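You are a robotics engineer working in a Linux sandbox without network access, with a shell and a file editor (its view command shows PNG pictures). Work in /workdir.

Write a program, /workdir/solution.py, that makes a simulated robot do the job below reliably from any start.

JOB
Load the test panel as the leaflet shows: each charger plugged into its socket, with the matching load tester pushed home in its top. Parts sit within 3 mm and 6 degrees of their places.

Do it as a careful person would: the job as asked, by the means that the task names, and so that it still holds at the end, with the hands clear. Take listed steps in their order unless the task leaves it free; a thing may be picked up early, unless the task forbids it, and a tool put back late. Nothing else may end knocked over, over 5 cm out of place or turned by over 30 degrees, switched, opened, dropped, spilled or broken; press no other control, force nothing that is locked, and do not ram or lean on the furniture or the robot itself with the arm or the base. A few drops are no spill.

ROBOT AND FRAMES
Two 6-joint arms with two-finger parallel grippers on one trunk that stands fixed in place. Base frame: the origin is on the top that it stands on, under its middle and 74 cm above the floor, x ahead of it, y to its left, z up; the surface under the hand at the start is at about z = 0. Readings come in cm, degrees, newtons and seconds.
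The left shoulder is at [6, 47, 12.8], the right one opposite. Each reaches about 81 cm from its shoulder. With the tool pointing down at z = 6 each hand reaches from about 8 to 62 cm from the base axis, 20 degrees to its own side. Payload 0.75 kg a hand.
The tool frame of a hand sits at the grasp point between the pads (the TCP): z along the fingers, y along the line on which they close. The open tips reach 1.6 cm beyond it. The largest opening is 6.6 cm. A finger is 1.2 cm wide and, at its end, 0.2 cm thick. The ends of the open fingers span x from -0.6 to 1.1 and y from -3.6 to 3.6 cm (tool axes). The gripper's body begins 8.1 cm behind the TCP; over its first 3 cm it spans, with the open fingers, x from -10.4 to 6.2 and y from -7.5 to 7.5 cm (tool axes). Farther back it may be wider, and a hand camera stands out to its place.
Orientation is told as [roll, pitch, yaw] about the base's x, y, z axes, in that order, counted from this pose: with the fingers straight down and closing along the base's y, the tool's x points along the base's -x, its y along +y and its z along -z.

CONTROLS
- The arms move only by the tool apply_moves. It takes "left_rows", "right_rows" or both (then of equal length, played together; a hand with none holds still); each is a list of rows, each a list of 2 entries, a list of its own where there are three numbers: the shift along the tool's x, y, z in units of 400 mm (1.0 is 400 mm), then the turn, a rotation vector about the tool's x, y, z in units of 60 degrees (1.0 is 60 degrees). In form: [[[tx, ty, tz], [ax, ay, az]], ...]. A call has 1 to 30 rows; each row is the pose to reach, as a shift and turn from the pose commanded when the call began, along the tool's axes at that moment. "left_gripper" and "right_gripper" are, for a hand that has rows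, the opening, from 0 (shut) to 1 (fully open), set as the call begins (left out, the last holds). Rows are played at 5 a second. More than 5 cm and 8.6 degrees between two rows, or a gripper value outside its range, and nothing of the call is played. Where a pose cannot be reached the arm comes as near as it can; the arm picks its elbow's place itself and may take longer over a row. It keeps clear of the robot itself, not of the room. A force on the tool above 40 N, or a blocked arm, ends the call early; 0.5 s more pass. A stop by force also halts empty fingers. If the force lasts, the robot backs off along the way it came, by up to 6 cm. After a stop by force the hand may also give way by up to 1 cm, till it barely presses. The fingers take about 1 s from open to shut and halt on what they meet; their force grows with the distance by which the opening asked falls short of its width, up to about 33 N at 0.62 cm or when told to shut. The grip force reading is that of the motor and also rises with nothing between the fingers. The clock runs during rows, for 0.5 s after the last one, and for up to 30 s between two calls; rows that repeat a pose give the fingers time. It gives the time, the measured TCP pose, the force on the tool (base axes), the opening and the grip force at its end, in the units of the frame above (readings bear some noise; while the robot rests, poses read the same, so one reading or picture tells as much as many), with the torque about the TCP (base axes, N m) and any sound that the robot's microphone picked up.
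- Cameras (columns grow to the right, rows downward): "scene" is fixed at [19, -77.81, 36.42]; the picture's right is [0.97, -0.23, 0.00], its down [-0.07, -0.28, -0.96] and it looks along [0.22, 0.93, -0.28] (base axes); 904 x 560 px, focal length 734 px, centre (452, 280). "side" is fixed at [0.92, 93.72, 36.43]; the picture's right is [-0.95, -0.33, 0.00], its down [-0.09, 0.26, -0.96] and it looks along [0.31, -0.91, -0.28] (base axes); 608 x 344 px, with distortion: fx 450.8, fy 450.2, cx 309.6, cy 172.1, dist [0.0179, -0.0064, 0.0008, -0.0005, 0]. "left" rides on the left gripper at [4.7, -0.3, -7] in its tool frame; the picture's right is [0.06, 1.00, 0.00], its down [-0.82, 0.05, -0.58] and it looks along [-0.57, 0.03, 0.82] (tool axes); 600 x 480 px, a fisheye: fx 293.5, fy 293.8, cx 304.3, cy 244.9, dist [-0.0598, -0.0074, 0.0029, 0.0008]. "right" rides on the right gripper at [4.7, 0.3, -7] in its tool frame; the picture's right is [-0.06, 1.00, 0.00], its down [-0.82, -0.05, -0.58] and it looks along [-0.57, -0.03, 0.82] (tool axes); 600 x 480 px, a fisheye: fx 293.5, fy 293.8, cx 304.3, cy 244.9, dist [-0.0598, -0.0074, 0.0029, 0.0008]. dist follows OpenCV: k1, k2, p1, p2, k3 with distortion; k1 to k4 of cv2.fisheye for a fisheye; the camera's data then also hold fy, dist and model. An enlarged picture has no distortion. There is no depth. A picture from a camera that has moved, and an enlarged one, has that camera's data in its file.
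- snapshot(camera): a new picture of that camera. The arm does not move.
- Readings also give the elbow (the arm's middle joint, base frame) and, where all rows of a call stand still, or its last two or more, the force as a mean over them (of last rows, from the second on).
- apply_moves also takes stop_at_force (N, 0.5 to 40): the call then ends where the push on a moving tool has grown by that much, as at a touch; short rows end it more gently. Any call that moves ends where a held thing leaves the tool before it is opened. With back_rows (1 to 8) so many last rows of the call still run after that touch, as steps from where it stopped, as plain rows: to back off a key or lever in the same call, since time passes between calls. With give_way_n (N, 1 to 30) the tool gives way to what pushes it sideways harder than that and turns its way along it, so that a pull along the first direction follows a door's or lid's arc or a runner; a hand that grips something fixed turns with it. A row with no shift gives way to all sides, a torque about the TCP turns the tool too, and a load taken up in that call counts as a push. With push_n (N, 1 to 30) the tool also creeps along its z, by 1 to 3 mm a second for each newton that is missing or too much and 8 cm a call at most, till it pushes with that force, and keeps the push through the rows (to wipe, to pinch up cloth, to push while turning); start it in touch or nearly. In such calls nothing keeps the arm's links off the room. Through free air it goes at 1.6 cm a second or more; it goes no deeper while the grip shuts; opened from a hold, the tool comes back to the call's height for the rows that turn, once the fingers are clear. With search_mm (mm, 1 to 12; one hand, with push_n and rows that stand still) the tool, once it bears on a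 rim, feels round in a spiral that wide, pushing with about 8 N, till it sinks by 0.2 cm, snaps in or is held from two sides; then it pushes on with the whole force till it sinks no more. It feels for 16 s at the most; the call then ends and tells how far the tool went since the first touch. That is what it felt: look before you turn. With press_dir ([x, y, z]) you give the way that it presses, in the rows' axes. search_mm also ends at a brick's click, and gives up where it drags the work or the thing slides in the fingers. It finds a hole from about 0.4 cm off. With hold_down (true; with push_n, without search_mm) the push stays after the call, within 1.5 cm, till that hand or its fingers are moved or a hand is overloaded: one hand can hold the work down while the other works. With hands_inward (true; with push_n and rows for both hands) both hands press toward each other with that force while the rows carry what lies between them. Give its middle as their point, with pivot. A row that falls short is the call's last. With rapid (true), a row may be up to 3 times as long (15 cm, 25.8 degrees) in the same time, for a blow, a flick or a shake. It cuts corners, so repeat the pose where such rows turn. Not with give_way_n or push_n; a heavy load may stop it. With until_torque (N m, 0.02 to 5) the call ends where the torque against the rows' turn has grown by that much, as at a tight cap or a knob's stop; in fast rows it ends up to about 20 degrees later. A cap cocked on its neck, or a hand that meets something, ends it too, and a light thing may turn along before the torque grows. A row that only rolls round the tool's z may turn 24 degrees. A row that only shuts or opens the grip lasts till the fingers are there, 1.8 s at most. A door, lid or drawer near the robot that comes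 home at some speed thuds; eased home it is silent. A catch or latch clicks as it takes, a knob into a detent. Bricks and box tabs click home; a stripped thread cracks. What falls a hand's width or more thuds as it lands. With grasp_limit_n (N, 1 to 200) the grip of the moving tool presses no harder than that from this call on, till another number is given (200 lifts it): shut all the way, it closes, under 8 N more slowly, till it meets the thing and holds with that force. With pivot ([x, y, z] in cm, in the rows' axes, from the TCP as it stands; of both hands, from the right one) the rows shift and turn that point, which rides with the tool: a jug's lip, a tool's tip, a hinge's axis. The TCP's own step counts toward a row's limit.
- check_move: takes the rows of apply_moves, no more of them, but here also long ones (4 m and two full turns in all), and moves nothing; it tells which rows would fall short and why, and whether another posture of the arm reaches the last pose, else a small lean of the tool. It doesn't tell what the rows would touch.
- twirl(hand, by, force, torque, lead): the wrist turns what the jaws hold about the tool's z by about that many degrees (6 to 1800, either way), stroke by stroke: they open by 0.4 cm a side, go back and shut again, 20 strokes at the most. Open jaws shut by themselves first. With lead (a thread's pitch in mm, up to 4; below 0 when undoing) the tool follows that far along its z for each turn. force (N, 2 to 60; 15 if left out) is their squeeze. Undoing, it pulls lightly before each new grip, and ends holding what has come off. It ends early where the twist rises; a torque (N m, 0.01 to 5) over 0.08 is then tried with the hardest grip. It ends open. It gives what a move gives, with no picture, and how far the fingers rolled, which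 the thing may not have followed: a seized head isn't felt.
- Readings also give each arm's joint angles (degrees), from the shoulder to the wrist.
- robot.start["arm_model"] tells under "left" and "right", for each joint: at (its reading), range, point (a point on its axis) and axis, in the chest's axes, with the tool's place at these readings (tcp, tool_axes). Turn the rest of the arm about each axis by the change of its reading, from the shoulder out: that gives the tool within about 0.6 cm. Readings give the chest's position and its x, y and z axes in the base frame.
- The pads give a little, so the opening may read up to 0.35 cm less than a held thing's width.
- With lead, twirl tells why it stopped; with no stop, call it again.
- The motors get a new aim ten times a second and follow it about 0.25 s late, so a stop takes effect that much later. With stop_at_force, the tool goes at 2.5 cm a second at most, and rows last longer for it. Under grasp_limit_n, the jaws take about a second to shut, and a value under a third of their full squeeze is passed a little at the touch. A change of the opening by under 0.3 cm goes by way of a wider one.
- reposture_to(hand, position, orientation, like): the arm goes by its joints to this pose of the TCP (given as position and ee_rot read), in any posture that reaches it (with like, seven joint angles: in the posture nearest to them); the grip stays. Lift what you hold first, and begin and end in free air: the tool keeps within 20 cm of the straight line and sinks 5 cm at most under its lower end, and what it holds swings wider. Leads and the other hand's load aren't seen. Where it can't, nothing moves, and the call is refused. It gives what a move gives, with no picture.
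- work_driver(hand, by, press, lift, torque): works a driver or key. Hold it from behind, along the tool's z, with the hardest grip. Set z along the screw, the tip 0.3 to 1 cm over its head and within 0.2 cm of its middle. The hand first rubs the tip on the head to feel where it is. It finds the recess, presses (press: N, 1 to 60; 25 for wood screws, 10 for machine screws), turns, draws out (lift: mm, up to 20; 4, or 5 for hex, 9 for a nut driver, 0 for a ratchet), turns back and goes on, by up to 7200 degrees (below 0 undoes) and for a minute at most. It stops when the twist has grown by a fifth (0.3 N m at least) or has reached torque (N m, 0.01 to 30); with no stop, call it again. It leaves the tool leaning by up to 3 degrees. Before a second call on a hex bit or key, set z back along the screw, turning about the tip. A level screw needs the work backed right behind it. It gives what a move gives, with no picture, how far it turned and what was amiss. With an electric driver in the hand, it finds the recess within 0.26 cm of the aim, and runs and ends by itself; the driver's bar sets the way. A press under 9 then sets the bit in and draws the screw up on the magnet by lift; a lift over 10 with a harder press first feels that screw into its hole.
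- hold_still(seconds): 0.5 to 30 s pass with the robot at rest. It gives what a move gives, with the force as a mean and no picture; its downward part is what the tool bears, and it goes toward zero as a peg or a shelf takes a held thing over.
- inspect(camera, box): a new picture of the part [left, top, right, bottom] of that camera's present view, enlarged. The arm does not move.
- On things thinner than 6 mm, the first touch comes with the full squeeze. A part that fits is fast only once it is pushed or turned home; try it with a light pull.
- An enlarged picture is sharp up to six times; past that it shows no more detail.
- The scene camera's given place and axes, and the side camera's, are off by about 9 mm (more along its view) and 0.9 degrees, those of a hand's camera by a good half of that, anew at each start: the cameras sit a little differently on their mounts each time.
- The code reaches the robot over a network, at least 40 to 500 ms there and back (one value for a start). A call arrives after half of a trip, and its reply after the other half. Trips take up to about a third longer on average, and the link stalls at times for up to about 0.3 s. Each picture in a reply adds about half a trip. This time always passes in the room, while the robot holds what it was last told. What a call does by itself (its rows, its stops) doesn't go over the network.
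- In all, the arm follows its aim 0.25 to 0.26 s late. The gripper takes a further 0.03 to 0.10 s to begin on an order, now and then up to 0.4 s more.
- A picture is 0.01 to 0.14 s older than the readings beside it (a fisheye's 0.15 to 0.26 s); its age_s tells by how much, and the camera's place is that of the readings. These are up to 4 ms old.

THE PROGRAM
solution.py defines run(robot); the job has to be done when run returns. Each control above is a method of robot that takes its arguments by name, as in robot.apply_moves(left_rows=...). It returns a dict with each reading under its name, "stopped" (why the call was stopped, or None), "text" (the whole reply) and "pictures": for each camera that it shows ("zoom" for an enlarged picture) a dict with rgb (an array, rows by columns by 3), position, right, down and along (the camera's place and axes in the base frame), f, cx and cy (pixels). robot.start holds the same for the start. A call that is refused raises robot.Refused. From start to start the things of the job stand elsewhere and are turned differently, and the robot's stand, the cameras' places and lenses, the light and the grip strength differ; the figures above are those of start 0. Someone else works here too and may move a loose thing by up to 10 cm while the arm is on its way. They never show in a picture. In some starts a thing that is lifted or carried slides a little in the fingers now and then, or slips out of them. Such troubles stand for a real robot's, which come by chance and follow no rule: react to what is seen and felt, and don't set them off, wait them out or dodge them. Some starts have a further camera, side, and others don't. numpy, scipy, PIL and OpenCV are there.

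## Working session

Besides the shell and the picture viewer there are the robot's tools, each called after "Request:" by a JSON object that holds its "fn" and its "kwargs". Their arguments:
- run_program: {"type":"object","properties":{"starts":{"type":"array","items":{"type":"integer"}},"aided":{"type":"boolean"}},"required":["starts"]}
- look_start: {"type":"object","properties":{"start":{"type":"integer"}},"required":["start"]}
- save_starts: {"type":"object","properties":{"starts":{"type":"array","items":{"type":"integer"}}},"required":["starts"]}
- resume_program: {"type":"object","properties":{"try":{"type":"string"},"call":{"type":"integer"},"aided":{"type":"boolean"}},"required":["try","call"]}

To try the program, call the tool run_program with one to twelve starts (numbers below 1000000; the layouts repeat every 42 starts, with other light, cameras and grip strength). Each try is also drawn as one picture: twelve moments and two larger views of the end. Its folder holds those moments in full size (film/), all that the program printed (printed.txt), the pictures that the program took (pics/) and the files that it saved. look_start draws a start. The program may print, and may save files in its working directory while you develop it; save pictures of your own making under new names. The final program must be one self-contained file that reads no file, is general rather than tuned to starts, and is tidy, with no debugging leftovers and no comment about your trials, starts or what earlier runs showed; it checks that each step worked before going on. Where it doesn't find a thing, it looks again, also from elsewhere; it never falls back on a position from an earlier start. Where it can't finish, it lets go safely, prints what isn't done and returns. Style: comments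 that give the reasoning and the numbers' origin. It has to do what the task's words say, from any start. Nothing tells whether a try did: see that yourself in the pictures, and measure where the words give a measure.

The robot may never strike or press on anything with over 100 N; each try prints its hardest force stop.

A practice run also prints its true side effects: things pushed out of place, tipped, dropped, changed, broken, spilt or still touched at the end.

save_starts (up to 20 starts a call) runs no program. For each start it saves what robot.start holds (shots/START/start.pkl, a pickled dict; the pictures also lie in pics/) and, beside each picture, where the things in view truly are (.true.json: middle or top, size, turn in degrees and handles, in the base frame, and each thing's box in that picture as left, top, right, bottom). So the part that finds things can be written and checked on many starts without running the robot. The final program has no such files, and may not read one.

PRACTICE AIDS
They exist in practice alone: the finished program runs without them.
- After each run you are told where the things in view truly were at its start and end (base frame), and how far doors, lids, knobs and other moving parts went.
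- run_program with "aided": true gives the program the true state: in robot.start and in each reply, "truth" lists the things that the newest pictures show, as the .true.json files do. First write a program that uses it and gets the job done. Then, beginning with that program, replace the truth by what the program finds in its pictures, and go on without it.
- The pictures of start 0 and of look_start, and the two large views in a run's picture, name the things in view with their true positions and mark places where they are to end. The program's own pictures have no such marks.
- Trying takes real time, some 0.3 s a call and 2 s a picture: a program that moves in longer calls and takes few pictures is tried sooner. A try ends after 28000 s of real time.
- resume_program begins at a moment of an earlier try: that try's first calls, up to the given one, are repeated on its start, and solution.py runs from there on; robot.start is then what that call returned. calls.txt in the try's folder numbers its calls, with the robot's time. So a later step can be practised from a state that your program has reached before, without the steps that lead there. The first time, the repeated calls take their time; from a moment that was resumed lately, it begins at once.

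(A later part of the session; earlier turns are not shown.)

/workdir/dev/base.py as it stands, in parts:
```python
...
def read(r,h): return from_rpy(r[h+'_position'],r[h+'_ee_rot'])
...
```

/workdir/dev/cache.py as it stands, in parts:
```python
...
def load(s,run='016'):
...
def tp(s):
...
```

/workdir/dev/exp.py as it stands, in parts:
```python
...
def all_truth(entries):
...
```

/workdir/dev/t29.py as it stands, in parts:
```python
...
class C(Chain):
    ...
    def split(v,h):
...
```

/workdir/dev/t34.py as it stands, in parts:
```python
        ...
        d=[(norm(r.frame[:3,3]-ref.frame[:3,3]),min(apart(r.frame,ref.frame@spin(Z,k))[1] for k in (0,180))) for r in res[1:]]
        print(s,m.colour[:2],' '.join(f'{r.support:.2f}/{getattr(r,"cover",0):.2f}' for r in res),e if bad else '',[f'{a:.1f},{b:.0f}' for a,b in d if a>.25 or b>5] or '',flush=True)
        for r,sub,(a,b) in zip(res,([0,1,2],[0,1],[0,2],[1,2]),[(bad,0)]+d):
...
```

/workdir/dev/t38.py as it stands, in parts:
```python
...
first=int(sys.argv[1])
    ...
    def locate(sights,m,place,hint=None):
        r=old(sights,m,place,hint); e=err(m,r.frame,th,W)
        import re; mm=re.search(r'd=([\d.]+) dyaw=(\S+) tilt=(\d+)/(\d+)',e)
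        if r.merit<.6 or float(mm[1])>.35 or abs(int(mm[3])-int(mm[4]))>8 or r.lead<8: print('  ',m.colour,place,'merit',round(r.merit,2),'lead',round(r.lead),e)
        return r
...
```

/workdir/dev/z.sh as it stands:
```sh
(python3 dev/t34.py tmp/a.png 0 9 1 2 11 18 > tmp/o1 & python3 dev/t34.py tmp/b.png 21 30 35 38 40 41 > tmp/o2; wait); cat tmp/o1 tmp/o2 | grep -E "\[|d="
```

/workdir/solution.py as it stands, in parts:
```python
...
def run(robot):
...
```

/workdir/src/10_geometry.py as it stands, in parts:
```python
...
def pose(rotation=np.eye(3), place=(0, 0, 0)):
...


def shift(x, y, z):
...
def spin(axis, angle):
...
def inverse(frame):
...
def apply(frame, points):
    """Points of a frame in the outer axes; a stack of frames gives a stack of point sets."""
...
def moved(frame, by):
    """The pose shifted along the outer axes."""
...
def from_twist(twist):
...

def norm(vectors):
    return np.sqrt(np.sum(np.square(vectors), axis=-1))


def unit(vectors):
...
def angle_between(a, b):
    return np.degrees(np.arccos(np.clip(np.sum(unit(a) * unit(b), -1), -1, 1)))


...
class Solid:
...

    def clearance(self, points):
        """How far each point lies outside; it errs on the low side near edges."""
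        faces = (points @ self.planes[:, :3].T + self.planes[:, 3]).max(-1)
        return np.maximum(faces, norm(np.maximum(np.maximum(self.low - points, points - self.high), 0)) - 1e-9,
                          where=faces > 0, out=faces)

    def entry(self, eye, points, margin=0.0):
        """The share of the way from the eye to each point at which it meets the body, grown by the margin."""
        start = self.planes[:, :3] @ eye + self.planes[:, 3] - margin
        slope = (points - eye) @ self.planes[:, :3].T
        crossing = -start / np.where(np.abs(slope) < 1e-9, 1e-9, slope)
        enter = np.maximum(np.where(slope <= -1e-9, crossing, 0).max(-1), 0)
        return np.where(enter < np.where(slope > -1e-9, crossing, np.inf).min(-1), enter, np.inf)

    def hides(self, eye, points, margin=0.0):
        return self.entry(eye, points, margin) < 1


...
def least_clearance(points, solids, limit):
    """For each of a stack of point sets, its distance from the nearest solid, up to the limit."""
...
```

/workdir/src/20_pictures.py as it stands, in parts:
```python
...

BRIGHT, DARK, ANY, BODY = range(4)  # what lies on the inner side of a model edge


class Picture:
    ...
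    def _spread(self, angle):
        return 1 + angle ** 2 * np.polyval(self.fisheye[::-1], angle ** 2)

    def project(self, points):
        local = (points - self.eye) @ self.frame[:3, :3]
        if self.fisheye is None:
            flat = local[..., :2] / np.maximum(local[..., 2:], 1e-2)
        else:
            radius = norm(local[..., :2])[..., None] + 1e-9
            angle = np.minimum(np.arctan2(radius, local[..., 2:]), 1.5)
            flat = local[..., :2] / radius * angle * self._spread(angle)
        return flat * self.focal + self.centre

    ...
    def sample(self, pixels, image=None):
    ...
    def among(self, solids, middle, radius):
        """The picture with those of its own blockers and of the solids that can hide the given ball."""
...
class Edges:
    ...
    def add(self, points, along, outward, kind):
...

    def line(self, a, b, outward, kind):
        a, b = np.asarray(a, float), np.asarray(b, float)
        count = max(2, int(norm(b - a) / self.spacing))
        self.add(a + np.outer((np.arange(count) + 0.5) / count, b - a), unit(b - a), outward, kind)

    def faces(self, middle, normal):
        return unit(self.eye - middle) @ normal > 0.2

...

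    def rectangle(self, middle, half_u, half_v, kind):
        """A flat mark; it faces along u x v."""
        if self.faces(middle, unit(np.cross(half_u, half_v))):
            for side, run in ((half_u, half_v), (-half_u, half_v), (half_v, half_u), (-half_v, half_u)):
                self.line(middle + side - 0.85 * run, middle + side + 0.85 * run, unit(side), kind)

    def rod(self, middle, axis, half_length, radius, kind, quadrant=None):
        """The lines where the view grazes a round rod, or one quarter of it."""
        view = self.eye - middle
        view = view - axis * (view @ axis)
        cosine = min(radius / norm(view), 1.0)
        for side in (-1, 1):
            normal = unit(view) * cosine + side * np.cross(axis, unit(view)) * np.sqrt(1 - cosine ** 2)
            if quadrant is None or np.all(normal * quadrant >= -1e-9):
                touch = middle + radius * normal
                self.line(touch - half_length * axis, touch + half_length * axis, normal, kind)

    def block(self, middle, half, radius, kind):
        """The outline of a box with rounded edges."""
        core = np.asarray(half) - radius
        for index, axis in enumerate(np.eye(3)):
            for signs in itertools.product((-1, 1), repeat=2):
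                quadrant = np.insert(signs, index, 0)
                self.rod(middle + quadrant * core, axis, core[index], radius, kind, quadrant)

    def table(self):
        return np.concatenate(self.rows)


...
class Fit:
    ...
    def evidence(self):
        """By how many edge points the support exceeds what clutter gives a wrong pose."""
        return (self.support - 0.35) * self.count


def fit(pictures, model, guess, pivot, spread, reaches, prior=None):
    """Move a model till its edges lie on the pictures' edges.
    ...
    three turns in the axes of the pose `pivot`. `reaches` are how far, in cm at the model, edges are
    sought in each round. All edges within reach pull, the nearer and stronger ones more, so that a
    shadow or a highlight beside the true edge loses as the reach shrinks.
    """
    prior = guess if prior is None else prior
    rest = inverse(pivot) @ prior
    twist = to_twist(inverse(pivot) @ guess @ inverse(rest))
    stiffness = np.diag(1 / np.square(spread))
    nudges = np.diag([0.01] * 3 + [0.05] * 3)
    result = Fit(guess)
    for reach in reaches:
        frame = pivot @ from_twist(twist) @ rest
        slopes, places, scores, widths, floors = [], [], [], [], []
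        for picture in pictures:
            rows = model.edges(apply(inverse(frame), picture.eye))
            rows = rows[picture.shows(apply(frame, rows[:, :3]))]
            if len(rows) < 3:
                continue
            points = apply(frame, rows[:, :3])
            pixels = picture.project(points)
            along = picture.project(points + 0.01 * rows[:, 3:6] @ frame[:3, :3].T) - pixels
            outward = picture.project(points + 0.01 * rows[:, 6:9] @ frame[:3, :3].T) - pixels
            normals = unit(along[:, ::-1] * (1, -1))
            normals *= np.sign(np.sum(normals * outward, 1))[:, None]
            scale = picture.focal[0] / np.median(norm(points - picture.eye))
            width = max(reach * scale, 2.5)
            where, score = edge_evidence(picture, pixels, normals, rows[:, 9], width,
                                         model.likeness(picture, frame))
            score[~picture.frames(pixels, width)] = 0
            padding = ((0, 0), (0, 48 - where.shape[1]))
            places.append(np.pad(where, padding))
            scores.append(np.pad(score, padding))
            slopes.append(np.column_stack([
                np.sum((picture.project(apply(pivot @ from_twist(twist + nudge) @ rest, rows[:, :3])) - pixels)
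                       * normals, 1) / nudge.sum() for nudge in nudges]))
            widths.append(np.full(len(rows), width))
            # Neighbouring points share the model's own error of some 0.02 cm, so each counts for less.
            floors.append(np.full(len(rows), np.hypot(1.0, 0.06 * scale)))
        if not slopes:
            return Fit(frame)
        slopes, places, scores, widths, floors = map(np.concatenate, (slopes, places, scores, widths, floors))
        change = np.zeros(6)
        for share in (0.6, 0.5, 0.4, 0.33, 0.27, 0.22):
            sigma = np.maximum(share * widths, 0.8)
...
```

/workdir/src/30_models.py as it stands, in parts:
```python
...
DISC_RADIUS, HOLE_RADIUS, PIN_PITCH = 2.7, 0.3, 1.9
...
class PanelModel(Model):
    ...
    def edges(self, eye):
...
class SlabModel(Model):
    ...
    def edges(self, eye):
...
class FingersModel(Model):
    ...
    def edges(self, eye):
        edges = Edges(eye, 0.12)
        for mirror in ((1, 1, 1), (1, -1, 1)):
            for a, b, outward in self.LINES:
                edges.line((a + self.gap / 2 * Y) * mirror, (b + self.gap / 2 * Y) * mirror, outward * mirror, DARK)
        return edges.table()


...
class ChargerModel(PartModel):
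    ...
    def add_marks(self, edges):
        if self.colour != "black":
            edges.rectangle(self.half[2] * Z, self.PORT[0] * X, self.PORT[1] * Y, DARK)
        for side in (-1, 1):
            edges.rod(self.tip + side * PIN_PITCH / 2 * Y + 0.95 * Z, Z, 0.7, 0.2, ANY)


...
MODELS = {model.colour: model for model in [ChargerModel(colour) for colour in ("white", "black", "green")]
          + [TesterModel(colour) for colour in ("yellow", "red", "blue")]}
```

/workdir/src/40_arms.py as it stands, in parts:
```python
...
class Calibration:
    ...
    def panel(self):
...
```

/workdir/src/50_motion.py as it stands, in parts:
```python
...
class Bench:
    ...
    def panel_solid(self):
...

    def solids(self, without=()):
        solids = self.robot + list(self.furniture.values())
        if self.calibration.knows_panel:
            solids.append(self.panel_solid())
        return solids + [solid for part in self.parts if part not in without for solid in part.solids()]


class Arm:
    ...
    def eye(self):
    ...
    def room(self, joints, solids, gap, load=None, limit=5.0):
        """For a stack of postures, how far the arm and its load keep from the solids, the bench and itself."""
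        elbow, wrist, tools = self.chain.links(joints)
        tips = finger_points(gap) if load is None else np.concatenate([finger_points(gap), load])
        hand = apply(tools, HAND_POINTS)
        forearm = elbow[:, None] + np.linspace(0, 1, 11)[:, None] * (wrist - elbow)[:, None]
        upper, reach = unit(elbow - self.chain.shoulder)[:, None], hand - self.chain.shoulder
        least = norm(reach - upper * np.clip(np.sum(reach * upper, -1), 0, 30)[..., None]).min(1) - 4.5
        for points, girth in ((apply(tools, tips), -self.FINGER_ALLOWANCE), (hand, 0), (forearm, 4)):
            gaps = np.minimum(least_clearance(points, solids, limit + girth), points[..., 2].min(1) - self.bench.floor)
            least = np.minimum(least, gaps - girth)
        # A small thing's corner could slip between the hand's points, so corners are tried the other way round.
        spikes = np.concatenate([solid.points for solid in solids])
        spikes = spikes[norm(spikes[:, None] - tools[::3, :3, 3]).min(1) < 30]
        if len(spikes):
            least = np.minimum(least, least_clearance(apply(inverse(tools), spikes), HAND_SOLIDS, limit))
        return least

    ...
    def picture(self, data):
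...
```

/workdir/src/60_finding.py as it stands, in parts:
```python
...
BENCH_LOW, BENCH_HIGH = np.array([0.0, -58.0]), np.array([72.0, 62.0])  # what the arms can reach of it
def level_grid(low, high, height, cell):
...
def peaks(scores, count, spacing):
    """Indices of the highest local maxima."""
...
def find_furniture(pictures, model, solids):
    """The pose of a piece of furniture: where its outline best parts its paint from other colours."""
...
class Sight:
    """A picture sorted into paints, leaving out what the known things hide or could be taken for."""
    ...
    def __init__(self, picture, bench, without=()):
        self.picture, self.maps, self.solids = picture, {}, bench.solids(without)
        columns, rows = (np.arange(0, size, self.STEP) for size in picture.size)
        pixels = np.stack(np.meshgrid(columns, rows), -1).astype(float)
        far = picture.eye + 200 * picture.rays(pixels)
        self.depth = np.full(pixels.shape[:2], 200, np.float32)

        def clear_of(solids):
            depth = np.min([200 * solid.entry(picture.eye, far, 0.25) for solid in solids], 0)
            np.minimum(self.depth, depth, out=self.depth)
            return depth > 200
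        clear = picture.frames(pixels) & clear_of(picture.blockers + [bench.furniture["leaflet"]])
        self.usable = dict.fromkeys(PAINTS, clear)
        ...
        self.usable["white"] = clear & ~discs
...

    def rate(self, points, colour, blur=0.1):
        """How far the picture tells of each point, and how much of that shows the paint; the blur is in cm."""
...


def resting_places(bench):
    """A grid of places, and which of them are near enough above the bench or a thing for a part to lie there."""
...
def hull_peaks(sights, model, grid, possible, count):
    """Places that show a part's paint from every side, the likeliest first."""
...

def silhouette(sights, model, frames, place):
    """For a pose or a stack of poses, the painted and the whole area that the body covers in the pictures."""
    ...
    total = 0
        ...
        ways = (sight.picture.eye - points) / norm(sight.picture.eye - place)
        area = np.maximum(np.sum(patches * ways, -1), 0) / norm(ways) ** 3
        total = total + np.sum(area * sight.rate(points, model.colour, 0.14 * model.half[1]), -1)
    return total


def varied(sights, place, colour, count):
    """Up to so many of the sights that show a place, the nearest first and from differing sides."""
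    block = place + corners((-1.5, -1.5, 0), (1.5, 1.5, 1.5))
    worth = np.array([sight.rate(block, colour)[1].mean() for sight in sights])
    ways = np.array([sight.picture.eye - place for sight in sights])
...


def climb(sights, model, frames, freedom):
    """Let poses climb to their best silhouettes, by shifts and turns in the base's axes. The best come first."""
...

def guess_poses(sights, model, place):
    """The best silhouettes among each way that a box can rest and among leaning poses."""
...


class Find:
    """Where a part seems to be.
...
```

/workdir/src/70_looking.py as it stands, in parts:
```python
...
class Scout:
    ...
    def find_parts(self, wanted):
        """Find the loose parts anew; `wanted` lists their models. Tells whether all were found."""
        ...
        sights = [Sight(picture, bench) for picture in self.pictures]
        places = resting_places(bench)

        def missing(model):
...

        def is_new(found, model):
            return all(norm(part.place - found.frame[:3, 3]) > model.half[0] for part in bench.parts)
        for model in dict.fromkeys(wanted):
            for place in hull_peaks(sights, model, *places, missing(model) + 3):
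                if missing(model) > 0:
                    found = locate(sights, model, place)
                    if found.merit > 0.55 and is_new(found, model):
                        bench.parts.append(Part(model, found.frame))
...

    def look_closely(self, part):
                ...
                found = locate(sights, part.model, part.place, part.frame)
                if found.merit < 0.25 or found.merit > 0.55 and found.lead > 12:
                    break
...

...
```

View /workdir/tmp/a.png

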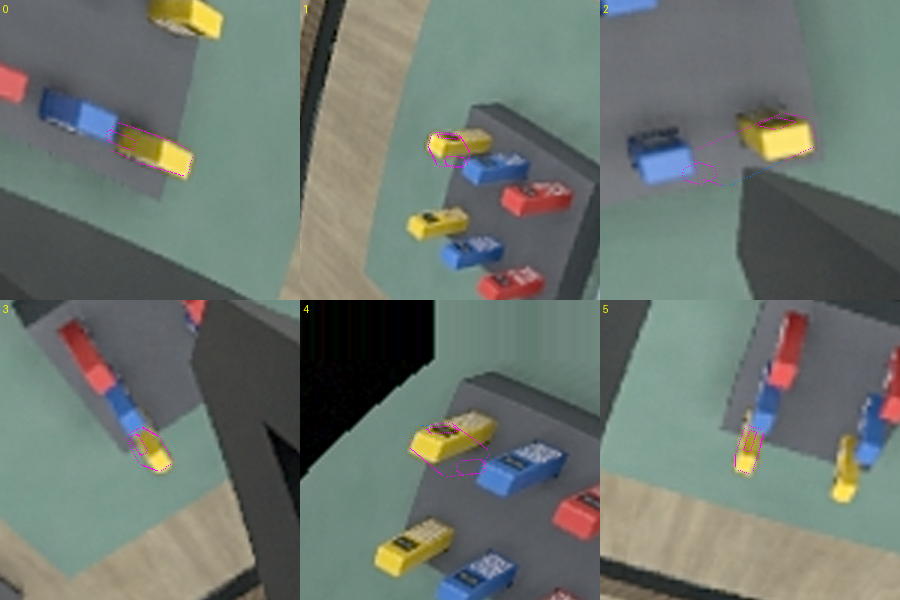

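```bash
cd /workdir; python3 - <<'E'
p='src/10_geometry.py'; s=open(p).read()
s=s.replace('''def norm(vectors):
    return np.sqrt(np.sum(np.square(vectors), axis=-1))
''','''def dot(a, b):
    return np.einsum("...i,...i", a, b)


def norm(vectors):
    return np.sqrt(dot(vectors, vectors))
''')
s=s.replace("np.clip(np.sum(unit(a) * unit(b), -1), -1, 1)","np.clip(dot(unit(a), unit(b)), -1, 1)")
a=s.index('    def clearance(self, points):'); b=s.index('    def hides(')
s=s[:a]+'''    def clearance(self, points):
        """How far each point lies outside; it errs on the low side near edges."""
        faces = (self.planes[:, :3] @ points.reshape(-1, 3).T + self.planes[:, 3:]).max(0).reshape(points.shape[:-1])
        return np.maximum(faces, norm(np.maximum(np.maximum(self.low - points, points - self.high), 0)) - 1e-9,
                          where=faces > 0, out=faces)

    def entry(self, eye, points, margin=0.0):
        """The share of the way from the eye to each point at which it meets the body, grown by the margin."""
        start = self.planes[:, :3] @ eye + self.planes[:, 3] - margin
        slope = self.planes[:, :3] @ (points - eye).reshape(-1, 3).T + 1e-12
        crossing = -start[:, None] / slope
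        enter = np.where(slope < 0, crossing, 0).max(0, initial=0)
        return np.where(enter < np.where(slope > 0, crossing, np.inf).min(0), enter, np.inf).reshape(points.shape[:-1])

'''+s[b:]
open(p,'w').write(s)

p='src/20_pictures.py'; s=open(p).read()
a=s.index('    def line(self, a, b, outward, kind):'); b=s.index('    def faces(')
s=s[:a]+'''    def lines(self, starts, ends, outwards, kind):
        runs = ends - starts
        counts = np.maximum(norm(runs) / self.spacing, 2).astype(int)
        line = np.repeat(np.arange(len(counts)), counts)
        share = (np.arange(len(line)) - (np.cumsum(counts) - counts)[line] + 0.5) / counts[line]
        self.add(starts[line] + share[:, None] * runs[line], unit(runs)[line], outwards[line], kind)

'''+s[b:]
a=s.index('    def rectangle('); b=s.index('    def table(')
s=s[:a]+'''    def rectangle(self, middle, half_u, half_v, kind):
        """A flat mark; it faces along u x v."""
        if self.faces(middle, unit(np.cross(half_u, half_v))):
            sides = np.array([half_u, -half_u, half_v, -half_v])
            self.lines(middle + sides - 0.85 * sides[::-1], middle + sides + 0.85 * sides[::-1], unit(sides), kind)

    def rods(self, middles, halves, radius, kind, quadrants=0):
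        """The lines where the view grazes round rods, or one quarter of each."""
        axes, views = unit(halves), self.eye - middles
        views = views - axes * dot(views, axes)[:, None]
        cosines = np.minimum(radius / norm(views), 1)[:, None]
        across = np.cross(axes, unit(views)) * np.sqrt(1 - cosines ** 2)
        normals = unit(views) * cosines + np.stack([across, -across])
        sides, rods = np.nonzero(np.all(normals * quadrants >= -1e-9, -1))
        touches = middles[rods] + radius * normals[sides, rods]
        self.lines(touches - halves[rods], touches + halves[rods], normals[sides, rods], kind)

    def block(self, middle, half, radius, kind):
        """The outline of a box with rounded edges."""
        core = np.asarray(half) - radius
        self.rods(middle + BOX_EDGES * core, (BOX_EDGES == 0) * core, radius, kind, BOX_EDGES)

'''+s[b:]
s=s.replace('''# what lies on the inner side of a model edge
''','''# what lies on the inner side of a model edge
BOX_EDGES = np.array([signs for signs in itertools.product((-1, 0, 1), repeat=3) if signs.count(0) == 1])
''')
s=s.replace("np.sign(np.sum(normals * outward, 1))","np.sign(dot(normals, outward))")
s=s.replace('''            slopes.append(np.column_stack([
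                np.sum((picture.project(apply(pivot @ from_twist(twist + nudge) @ rest, rows[:, :3])) - pixels)
                       * normals, 1) / nudge.sum() for nudge in nudges]))
''','''            slopes.append(dot(picture.project(apply(nudged, rows[:, :3])) - pixels, normals).T / nudges)
''')
s=s.replace('''    nudges = np.diag([0.01] * 3 + [0.05] * 3)
''','''    nudges = np.repeat([0.01, 0.05], 3)
''')
s=s.replace('''        frame = pivot @ from_twist(twist) @ rest
        slopes''','''        frame, nudged = (pivot @ from_twist(twist + extra) @ rest for extra in (0, np.diag(nudges)))
        slopes''')
open(p,'w').write(s)

p='src/30_models.py'; s=open(p).read()
s=s.replace('''        for mirror in ((1, 1, 1), (1, -1, 1)):
            for a, b, outward in self.LINES:
                edges.line((a + self.gap / 2 * Y) * mirror, (b + self.gap / 2 * Y) * mirror, outward * mirror, DARK)
''','''        lines = self.LINES + np.outer((1, 1, 0), self.gap / 2 * Y)
        edges.lines(*np.swapaxes(np.concatenate([lines, lines * (1, -1, 1)]), 0, 1), DARK)
''')
s=s.replace('''        for side in (-1, 1):
            edges.rod(self.tip + side * PIN_PITCH / 2 * Y + 0.95 * Z, Z, 0.7, 0.2, ANY)
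''','''        edges.rods(self.tip + np.outer((-0.5, 0.5), PIN_PITCH * Y) + 0.95 * Z, np.array([Z, Z]) * 0.7, 0.2, ANY)
''')
open(p,'w').write(s)
p='src/60_finding.py'; s=open(p).read()
s=s.replace("np.maximum(np.sum(patches * ways, -1), 0)","np.maximum(dot(patches, ways), 0)")
open(p,'w').write(s)
p='src/50_motion.py'; s=open(p).read()
s=s.replace("np.clip(np.sum(reach * upper, -1), 0, 30)","np.clip(dot(reach, upper), 0, 30)")
open(p,'w').write(s)
E
cat > dev/t39.py <<'E'
exec(open('/workdir/dev/t33.py').read().split("if __name__")[0])
import cProfile,pstats
s=18
cal,bench,arms,scout,pics,robot=load(s); W=cal.panel()@inverse(tp(s)); th=all_truth(robot.old)
scout.pictures=scout.pictures[:19]; scout.find_furniture()
sights=[Sight(p,bench) for p in scout.pictures]; m=MODELS['yellow']; place=np.array([33.6,-36.3,5.1])
ss=varied(sights,place,'yellow',6);views = [sight.picture.among(sight.solids, place, 6) for sight in ss]
for g in guess_poses(ss,m,place):
    f=fit(views, m, g, g, [1, 1, 1, 15, 15, 15], [0.6, 0.45, 0.3]); print(g[:3,3],g[:3,2],silhouette(ss,m,g,place),f.frame[:3,3],f.frame[:3,2],round(f.support,2),f.count,silhouette(ss,m,f.frame,place))
scout.look_closely=lambda p:Find(p.frame)
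cProfile.run('scout.find_parts(2*list(MODELS.values()))','tmp/prof'); pstats.Stats('tmp/prof').sort_stats('tottime').print_stats(14)
E
python3 dev/t39.py | cut -c1-150
```

```text
[ 33.49 -35.75   4.34] [0. 0. 1.] [28.61 39.99] [ 33.44 -35.67   4.41] [ 0.   -0.05  1.  ] 0.71 479 [28.88 40.79]
[ 33.35 -35.68   5.4 ] [-0.17  0.99  0.  ] [31.08 58.79] [ 33.44 -35.86   5.52] [-0.31  0.93  0.18] 0.39 804 [28.64 52.58]
[ 33.43 -35.74   5.53] [ 0.12 -0.99  0.  ] [28.22 45.43] [ 33.4  -35.23   5.85] [ 0.09 -0.99  0.13] 0.47 868 [27.72 47.96]
[ 33.4  -35.66   5.73] [-0.11  0.9   0.42] [26.21 37.47] [ 33.5  -36.63   5.38] [-0.06  0.94  0.33] 0.54 679 [25.02 37.81]
[ 33.44 -35.31   5.05] [ 0.02 -0.37  0.93] [30.7  49.39] [ 33.43 -35.63   4.41] [ 0.   -0.07  1.  ] 0.69 482 [28.89 40.88]
[ 33.45 -35.79   5.64] [ 0.09 -0.92 -0.39] [25.49 36.76] [ 33.36 -34.84   6.25] [ 0.1  -0.93 -0.35] 0.55 880 [26.54 39.88]
[ 33.35 -35.68   5.4 ] [0.99 0.17 0.  ] [20.29 66.73] [ 33.24 -35.99   4.79] [0.86 0.39 0.32] 0.24 821 [19.4  57.94]
Mon Dec 21 20:04:25 2026    tmp/prof

         4864736 function calls in 27.277 seconds

   Ordered by: internal time
   List reduced from 353 to 14 due to restriction <14>

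   ncalls  tottime  percall  cumtime  percall filename:lineno(function)
    22590    3.908    0.000    5.602    0.000 /workdir/src/20_pictures.py:29(project)
   144500    3.036    0.000    3.036    0.000 {method 'reduce' of 'numpy.ufunc' objects}
    38820    1.654    0.000    2.070    0.000 /workdir/src/10_geometry.py:122(entry)
   112518    1.504    0.000    1.504    0.000 {built-in method numpy._core._multiarray_umath.c_einsum}
      160    1.488    0.009   12.988    0.081 /workdir/src/20_pictures.py:177(fit)
    51945    1.322    0.000    1.322    0.000 {method 'astype' of 'numpy.ndarray' objects}
    16380    0.965    0.000    0.965    0.000 {remap}
     2880    0.908    0.000    2.581    0.001 /workdir/src/20_pictures.py:141(edge_evidence)
      348    0.874    0.003    7.151    0.021 /workdir/src/60_finding.py:153(silhouette)
     2430    0.823    0.000   10.247    0.004 /workdir/src/60_finding.py:119(rate)
      188    0.602    0.003    0.602    0.003 {GaussianBlur}
     5988    0.339    0.000    0.339    0.000 /workdir/src/30_models.py:194(lead)
    98690    0.331    0.000    1.958    0.000 /workdir/src/10_geometry.py:76(norm)
```

```bash
cd /workdir; python3 - <<'E'
p='src/20_pictures.py'; s=open(p).read()
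s=s.replace('''        """By how many edge points the support exceeds what clutter gives a wrong pose."""
        return (self.support - 0.35) * self.count
''','''        """How significantly the support exceeds what clutter gives a wrong pose."""
        return (self.support - 0.35) * np.sqrt(self.count)
''')
s=s.replace('''        return 1 + angle ** 2 * np.polyval(self.fisheye[::-1], angle ** 2)
''','''        square, (k1, k2, k3, k4) = angle * angle, self.fisheye
        return 1 + square * (k1 + square * (k2 + square * (k3 + square * k4)))
''')
s=s.replace("flat = local[..., :2] / radius * angle * self._spread(angle)","flat = local[..., :2] * (angle * self._spread(angle) / radius)")
open(p,'w').write(s)

p='src/60_finding.py'; s=open(p).read()
a=s.index('    def rate(self, points'); b=s.index('def silhouette')
s=s[:a]+'''    def rate(self, points, colours, blur=0.1):
        """For each colour, how much each point shows it and how far the picture can tell; the blur is in cm."""
        picture = self.picture
        pixels, distances = picture.project(points), norm(points - picture.eye)
        blur = max(round(blur * picture.focal[0] / distances.mean()), 0.7)
        in_front = picture.sample(pixels / self.STEP, self.depth) > distances - 0.5
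        for colour in colours:
            if colour not in self.maps:
                usable = cv2.warpAffine(self.usable[colour].astype(np.float32), self.STEP * np.eye(2, 3), picture.size)
                self.maps[colour] = np.dstack([usable * PAINTS[colour](picture.rgb), usable]).astype(np.float16)
            if (colour, blur) not in self.maps:
                self.maps[colour, blur] = cv2.GaussianBlur(self.maps[colour].astype(np.float32), (0, 0), blur)
        return np.array([np.moveaxis(picture.sample(pixels, self.maps[colour, blur]), -1, 0) * in_front
                         for colour in colours])


def likely_places(sights, bench, colours):
    """For each colour, places that show it from every side, the likeliest first.

    Only places close enough above the bench or a thing for a part to lie there are tried.
    """
    grid = np.stack([level_grid(BENCH_LOW, BENCH_HIGH, height, 0.7) for height in np.arange(0.7, 13, 1.1)], 2)
    points = grid.reshape(-1, 1, 3)
    possible = np.minimum(least_clearance(points, bench.props(), 4), points[:, 0, 2] + 1) < 4
    possible &= least_clearance(points, bench.robot + [bench.furniture["wall"]], 2) > 1
    places = []
    for painted, known in sum(sight.rate(points[possible, 0], colours) for sight in sights):
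        share = np.zeros(len(points))
        share[possible] = (painted / (known + 0.7)) ** 3
        share = ndimage.gaussian_filter(share.reshape(grid.shape[:3]), (1, 1, 0.6), mode="constant")
        places.append([grid[top] for top in peaks(share, 5, (9, 9, 9)) if share[top] > 0.03])
    return places


'''+s[b:]
s=s.replace("sight.rate(points, model.colour, 0.14 * model.half[1])","sight.rate(points, [model.colour], 0.14 * model.half[1])[0]")
s=s.replace("sight.rate(block, colour)[1].mean()","sight.rate(block, [colour])[0, 1].mean()")
s=s.replace("self.picture, self.maps, self.solids = picture, {}, bench.solids(without)","self.picture, self.maps, self.solids, self.props = picture, {}, bench.solids(without), bench.props(without)")
a=s.index('def guess_poses')
s=s[:a]+'''def resting_guesses(sights, model, place):
    """The best silhouette for each way that a box can rest: upright, flat and on its edge."""
    return [climb(sights, model, moved(spin(Z, np.arange(0, 180, 22.5)) @ rest, place), [0, 1, 2, 5])[0]
            for rest in (pose(), spin(Y, 90), spin(X, 90))]


def leaning_guesses(sights, model, place, resting):
    """The three best silhouettes among leaning poses that differ from the resting ones."""
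    leaning = spin(Z, np.arange(0, 360, 30))[:, None] @ np.array([spin(Y, 45), spin(X, 45), spin(X, 45) @ spin(Y, 90)])
    guesses = []
    for frame in climb(sights, model, np.concatenate([resting, moved(leaning.reshape(-1, 4, 4), place)]), range(6)):
        if all(np.abs(np.diag(frame.T @ other)[:3]).min() < 0.98 for other in resting + guesses):
            guesses.append(frame)
    return guesses[:3]


def unrest(model, frame, props):
    """By how much, beyond the fit's own error, a part would float, or sink into the bench or the panel."""
    body, points = apply(frame, model.body.points), apply(frame, np.concatenate([model.points, model.skin]))
    floats = min(points[:, 2].min(), least_clearance(points[None], props, 5)[0])
    sinks = -min(points[:, 2].min(), props[0].clearance(body).min())
    return max(floats - 0.4, sinks - 0.4, 0)


class Find:
    """Where a part seems to be.

    `merit` is the edges' support, cut down if the outline is not filled with the part's paint: parts
    reach 0.5 to 0.85. `lead` is how much better the edges bear out this pose than any with the stem
    pointing another way; shadows and print have next to none.
    """

    def __init__(self, frame, merit=0.0, lead=0.0):
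        self.frame, self.merit, self.lead = frame, merit, lead

    def sure(self):
        return self.merit > 0.48 and self.lead > 1.0


def locate(sights, model, place, hint=None):
    """The best pose of a part near a place, however it lies.

    The hint is tried first, then resting poses, then leaning ones, till one fits well. The edges decide
    among them: they tell the width from the height and the stem's end from the other.
    """
    sights = varied(sights, place, model.colour, 6)
    if len(sights) < 2:
        return Find(shift(*place))
    views, fits = [sight.picture.among(sight.solids, place, 6) for sight in sights], []

    def settle(guesses):
        """Fit from each guess, and tell the best fit so far."""
        for guess in guesses:
            found = fit(views, model, guess, guess, [1, 1, 1, 15, 15, 15], [0.6, 0.45, 0.3])
            fits.append((found.evidence() - 3 * unrest(model, found.frame, sights[0].props), found))
        fits.sort(key=lambda pair: -pair[0])
        return fits[0][1]
    if hint is None or settle([hint]).support < 0.68:
        resting = resting_guesses(sights, model, place)
        if settle(resting + [resting[1] @ spin(X, 90)]).support < 0.68:
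            settle(leaning_guesses(sights, model, place, resting))
            settle([found.frame @ spin(X, 180) for _, found in fits[:3]])
    settle(fits[0][1].frame @ spin(X, [90, 180, 270]))
    best = settle([fits[0][1].frame])
    rival = max([score for score, found in fits if angle_between(found.frame[:3, 2], best.frame[:3, 2]) > 30] + [0])
    painted, whole = silhouette(sights, model, best.frame, place)
    return Find(best.frame, best.support * min(painted / (whole + 5) / 0.62, 1), fits[0][0] - rival)
'''
open(p,'w').write(s)

p='src/50_motion.py'; s=open(p).read()
s=s.replace('''    def solids(self, without=()):
        solids = self.robot''','''    def props(self, without=()):
        """What a part can rest on besides the bench itself, the panel first."""
        return ([self.panel_solid(), self.furniture["tray"], self.furniture["rack"]]
                + [part.solids()[0] for part in self.parts if part not in without])

    def solids(self, without=()):
        solids = self.robot''')
open(p,'w').write(s)

p='src/70_looking.py'; s=open(p).read()
s=s.replace('''        places = resting_places(bench)
''','''        models = list(dict.fromkeys(wanted))
''')
s=s.replace('''        for model in dict.fromkeys(wanted):
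            for place in hull_peaks(sights, model, *places, missing(model) + 3):
''','''        for model, places in zip(models, likely_places(sights, bench, [model.colour for model in models])):
            for place in places:
''')
s=s.replace("if found.merit > 0.55 and is_new(found, model):","if found.sure() and is_new(found, model):")
s=s.replace("if found.merit < 0.25 or found.merit > 0.55 and found.lead > 12:","if found.merit < 0.25 or found.sure():")
open(p,'w').write(s)
E
sed -i 's/r.merit<.6 or/r.merit<.5 or/; s/r.lead<8/r.lead<2/; s/round(r.lead)/round(r.lead,1)/' dev/t38.py
(python3 dev/t38.py 0 0 9 1 2 11 18 > tmp/o1 2>&1 & python3 dev/t38.py 0 21 30 35 38 40 41 > tmp/o2 2>&1; wait); cat tmp/o1 tmp/o2
```

```text
start 0 True wybrgbgbwybr
   black [44.1 15.5  5.1] merit 0.47 lead 0.2 d=0.16 dyaw=1 tilt=15/17
   black [43.4 -9.7  0.7] merit 0.41 lead -3.0 d=21.59 dyaw=86 tilt=77/90
   black [ 16.1 -41.9   1.8] merit 0.28 lead 0.2 d=65.77 dyaw=-5 tilt=88/17
   black [23.1 38.6  0.7] merit 0.1 lead -8.3 d=31.08 dyaw=63 tilt=111/17
   doubt black charger [43.68 16.21  4.08]
   doubt black charger [41.57 -7.45 -0.01]
   doubt black charger [ 15.16 -43.66   2.41]
   False time 2.3 19.2
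start 9 True wybrgbgbwybr
   True time 2.3 18.8
start 1 True wybrgbgbwybr
   True time 2.3 17.8
start 2 True wybrgbgbwybr
   True time 3.3 17.0
start 11 True wybrgbgbwybr
   True time 3.4 25.3
start 18 True wybrgbgbwybr
   True time 3.3 22.5
start 21 True wybrgbgbwybr
   True time 2.2 17.8
start 30 True wybrgbgbwybr
   True time 2.1 15.2
start 35 True wybrgbgbwybr
   True time 2.3 16.1
start 38 True wybrgbgbwybr
   red [ 28.7 -20.2   5.1] merit 0.66 lead 1.9 d=0.04 dyaw=1 tilt=1/0
   True time 2.6 16.0
start 40 True wybrgbgbwybr
   True time 2.3 17.0
start 41 True wybrgbgbwybr
   True time 3.1 27.4
```

```bash
cd /workdir; sed -i 's/{r.support:.2f}\/{getattr(r,"cover",0):.2f}/{r.merit:.2f}\/{r.lead:.1f}/' dev/t34.py; (python3 dev/t38.py 11 0 9 1 2 11 18 > tmp/o1 2>&1 & python3 dev/t38.py 11 21 30 35 38 40 41 > tmp/o2 2>&1; wait); cat tmp/o1 tmp/o2; bash dev/z.sh; cat tmp/o1 tmp/o2 | grep -E "/(0\.|1\.[0-4]|-)| 0\.[0-4]"
```

```text
start 0 True wybrgbgbwybr
   black [44.1 15.5  5.1] merit 0.49 lead 0.3 d=0.17 dyaw=0 tilt=15/17
   black [43.4 -9.   0.7] merit 0.49 lead -1.4 d=23.14 dyaw=84 tilt=94/90
   black [43.4 26.7  1.8] merit 0.54 lead 0.0 d=11.04 dyaw=0 tilt=90/17
   black [32.2 16.2  1.8] merit 0.05 lead -4.0 d=10.67 dyaw=-2 tilt=85/17
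   yellow [ 40.6 -30.    5.1] merit 0.5 lead 4.3 d=1.22 dyaw=3 tilt=4/0
   doubt black charger [41.88 27.96  0.32]
   doubt black charger [43.61 16.24  4.11]
   doubt black charger [41.58 -7.34  0.26]
   False time 1.2 14.5
start 9 True wybrgbgbwybr
   black [14.  35.1  1.8] merit 0.47 lead 2.4 d=0.35 dyaw=-49 tilt=92/90
   black [35.  17.6  1.8] merit 0.49 lead 1.2 d=0.04 dyaw=1 tilt=84/90
   black [16.8 43.5  1.8] merit 0.32 lead -0.4 d=9.82 dyaw=-22 tilt=77/90
   black [ 28.7 -14.6   0.7] merit 0.32 lead -1.7 d=32.08 dyaw=52 tilt=85/90
   black [12.6 12.   0.7] merit 0.05 lead -3.2 d=24.83 dyaw=45 tilt=98/90
   yellow [ 18.2 -35.6   5.1] merit 0.73 lead 1.7 d=0.05 dyaw=-0 tilt=1/0
   red [ 25.9 -25.1   5.1] merit 0.68 lead 1.9 d=0.09 dyaw=-2 tilt=3/0
   blue [ 25.9 -30.7   5.1] merit 0.66 lead 2.0 d=0.11 dyaw=1 tilt=3/0
   blue [ 18.2 -30.7   5.1] merit 0.64 lead 1.4 d=0.15 dyaw=-1 tilt=4/0
   doubt black charger [13.37 34.46  1.9 ]
   doubt black charger [15.66 44.16  2.67]
   doubt black charger [ 27.33 -13.06   1.45]
   False time 1.1 14.6
start 1 True wybrgbgbwybr
   yellow [ 32.9 -35.6   5.1] merit 0.59 lead 1.9 d=0.13 dyaw=-2 tilt=2/0
   blue [ 32.9 -30.7   5.1] merit 0.63 lead 1.7 d=0.17 dyaw=-3 tilt=4/0
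   True time 1.4 11.9
start 2 True wybrgbgbwybr
   black [52.5 60.3  1.8] merit 0.37 lead 0.4 d=36.45 dyaw=-76 tilt=92/90
   black [35.  60.3  1.8] merit 0.32 lead -0.8 d=31.57 dyaw=57 tilt=84/90
   black [58.1 60.3  1.8] merit 0.41 lead 0.5 d=35.79 dyaw=-88 tilt=159/90
   yellow [ 35.  -41.2   5.1] merit 0.59 lead 1.2 d=0.41 dyaw=-11 tilt=8/0
   yellow [ 28.  -40.5   5.1] merit 0.0 lead 0.0 d=0.91 dyaw=0 tilt=0/0
   yellow [ 26.6 -44.    2.9] merit 0.0 lead 0.0 d=3.72 dyaw=0 tilt=0/0
   red [ 28.  -30.    5.1] merit 0.66 lead 1.6 d=0.08 dyaw=0 tilt=2/0
   red [ 35.  -30.    5.1] merit 0.7 lead 1.9 d=0.11 dyaw=-5 tilt=1/0
   blue [ 35.  -35.6   5.1] merit 0.62 lead 0.3 d=0.75 dyaw=-9 tilt=26/0
   doubt blue tester [ 34.94 -35.47   4.91]
   False time 1.6 14.8
start 11 True wybrgbgbwybr
   yellow [ 41.3 -35.6   4. ] merit 0.0 lead 0.0 d=0.34 dyaw=-0 tilt=0/0
   yellow [ 33.6 -35.6   5.1] merit 0.0 lead 0.0 d=0.91 dyaw=-0 tilt=0/0
   blue [ 41.3 -30.    4. ] merit 0.0 lead 0.0 d=0.37 dyaw=-0 tilt=0/0
   blue [ 33.6 -30.    5.1] merit 0.35 lead 0.7 d=0.49 dyaw=-3 tilt=11/0
   doubt blue tester [ 34.23 -30.13   4.43]
   False time 1.5 13.4
start 18 True wybrgbgbwybr
   yellow [ 40.6 -36.3   4. ] merit 0.0 lead 0.0 d=0.43 dyaw=0 tilt=0/0
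   yellow [ 33.6 -36.3   4. ] merit 0.48 lead 0.8 d=2.07 dyaw=-6 tilt=28/0
   blue [ 40.6 -30.7   4. ] merit 0.5 lead 1.3 d=0.19 dyaw=-2 tilt=5/0
   doubt yellow tester [ 33.52 -35.61   6.26]
   False time 1.4 13.1
start 21 True wybrgbgbwybr
   red [ 28.  -20.9   5.1] merit 0.68 lead 1.7 d=0.10 dyaw=-0 tilt=0/0
   True time 1.1 11.3
start 30 True wybrgbgbwybr
   yellow [ 23.8 -36.3   4. ] merit 0.6 lead 1.7 d=0.01 dyaw=0 tilt=1/0
   yellow [ 30.8 -35.6   4. ] merit 0.38 lead 0.6 d=1.27 dyaw=33 tilt=2/0
   blue [ 23.1 -30.7   5.1] merit 0.6 lead 1.5 d=0.06 dyaw=3 tilt=2/0
   doubt yellow tester [ 31.44 -36.23   4.99]
   False time 1.7 14.5
start 35 True wybrgbgbwybr
   yellow [ 18.2 -35.6   5.1] merit 0.66 lead 1.4 d=0.75 dyaw=2 tilt=1/0
   yellow [ 25.2 -35.6   5.1] merit 0.59 lead 2.0 d=0.55 dyaw=-0 tilt=3/0
   red [ 25.2 -25.8   5.1] merit 0.62 lead 2.1 d=0.38 dyaw=2 tilt=3/0
   red [ 18.2 -25.8   4. ] merit 0.59 lead 1.4 d=0.41 dyaw=-0 tilt=1/0
   blue [ 25.2 -30.7   6.2] merit 0.57 lead 1.7 d=0.42 dyaw=-1 tilt=3/0
   blue [ 18.2 -30.7   5.1] merit 0.59 lead 1.2 d=0.43 dyaw=4 tilt=1/0
   True time 1.4 10.7
start 38 True wybrgbgbwybr
   yellow [ 35.7 -30.7   5.1] merit 0.51 lead 0.7 d=1.58 dyaw=2 tilt=9/0
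   red [ 28.7 -20.2   5.1] merit 0.69 lead 1.5 d=0.03 dyaw=1 tilt=1/0
   doubt yellow tester [ 35.65 -30.54   5.81]
   False time 1.4 13.4
start 40 True wybrgbgbwybr
   True time 1.4 15.1
start 41 True wybrgbgbwybr
   yellow [ 23.1 -35.6   5.1] merit 0.64 lead 1.6 d=0.09 dyaw=-0 tilt=2/0
   blue [ 23.1 -30.7   5.1] merit 0.58 lead 1.5 d=0.09 dyaw=5 tilt=4/0
   True time 1.4 14.8
0 bl 0.65/4.2 0.66/4.3 0.65/3.6 0.66/2.5  ['0.1,5', '0.2,7']
0 bl 0.58/0.7 0.62/0.6 0.59/0.2 0.61/0.4  ['0.4,9']
0 wh 0.73/3.9 0.79/3.5 0.78/3.4 0.69/2.5  ['0.1,5']
9 bl 0.62/3.5 0.64/3.8 0.62/2.1 0.63/1.9  ['0.1,6', '0.3,11']
18 bl 0.69/4.4 0.75/5.6 0.67/3.7 0.65/3.1  ['0.2,5']
30 bl 0.73/2.4 0.76/1.5 0.73/2.3 0.70/1.6  ['0.3,13']
35 bl 0.68/2.8 0.69/3.1 0.72/2.8 0.69/1.6 d=0.43 dyaw=1 tilt=89/90 
0 bl 0.58/0.7 0.62/0.6 0.59/0.2 0.61/0.4  ['0.4,9']
9 gr 0.63/2.4 0.68/1.3 0.70/3.0 0.60/0.6  
1 gr 0.77/3.8 0.77/3.7 0.83/2.7 0.74/1.3  
30 gr 0.78/2.2 0.77/2.0 0.81/1.8 0.78/0.9  
```

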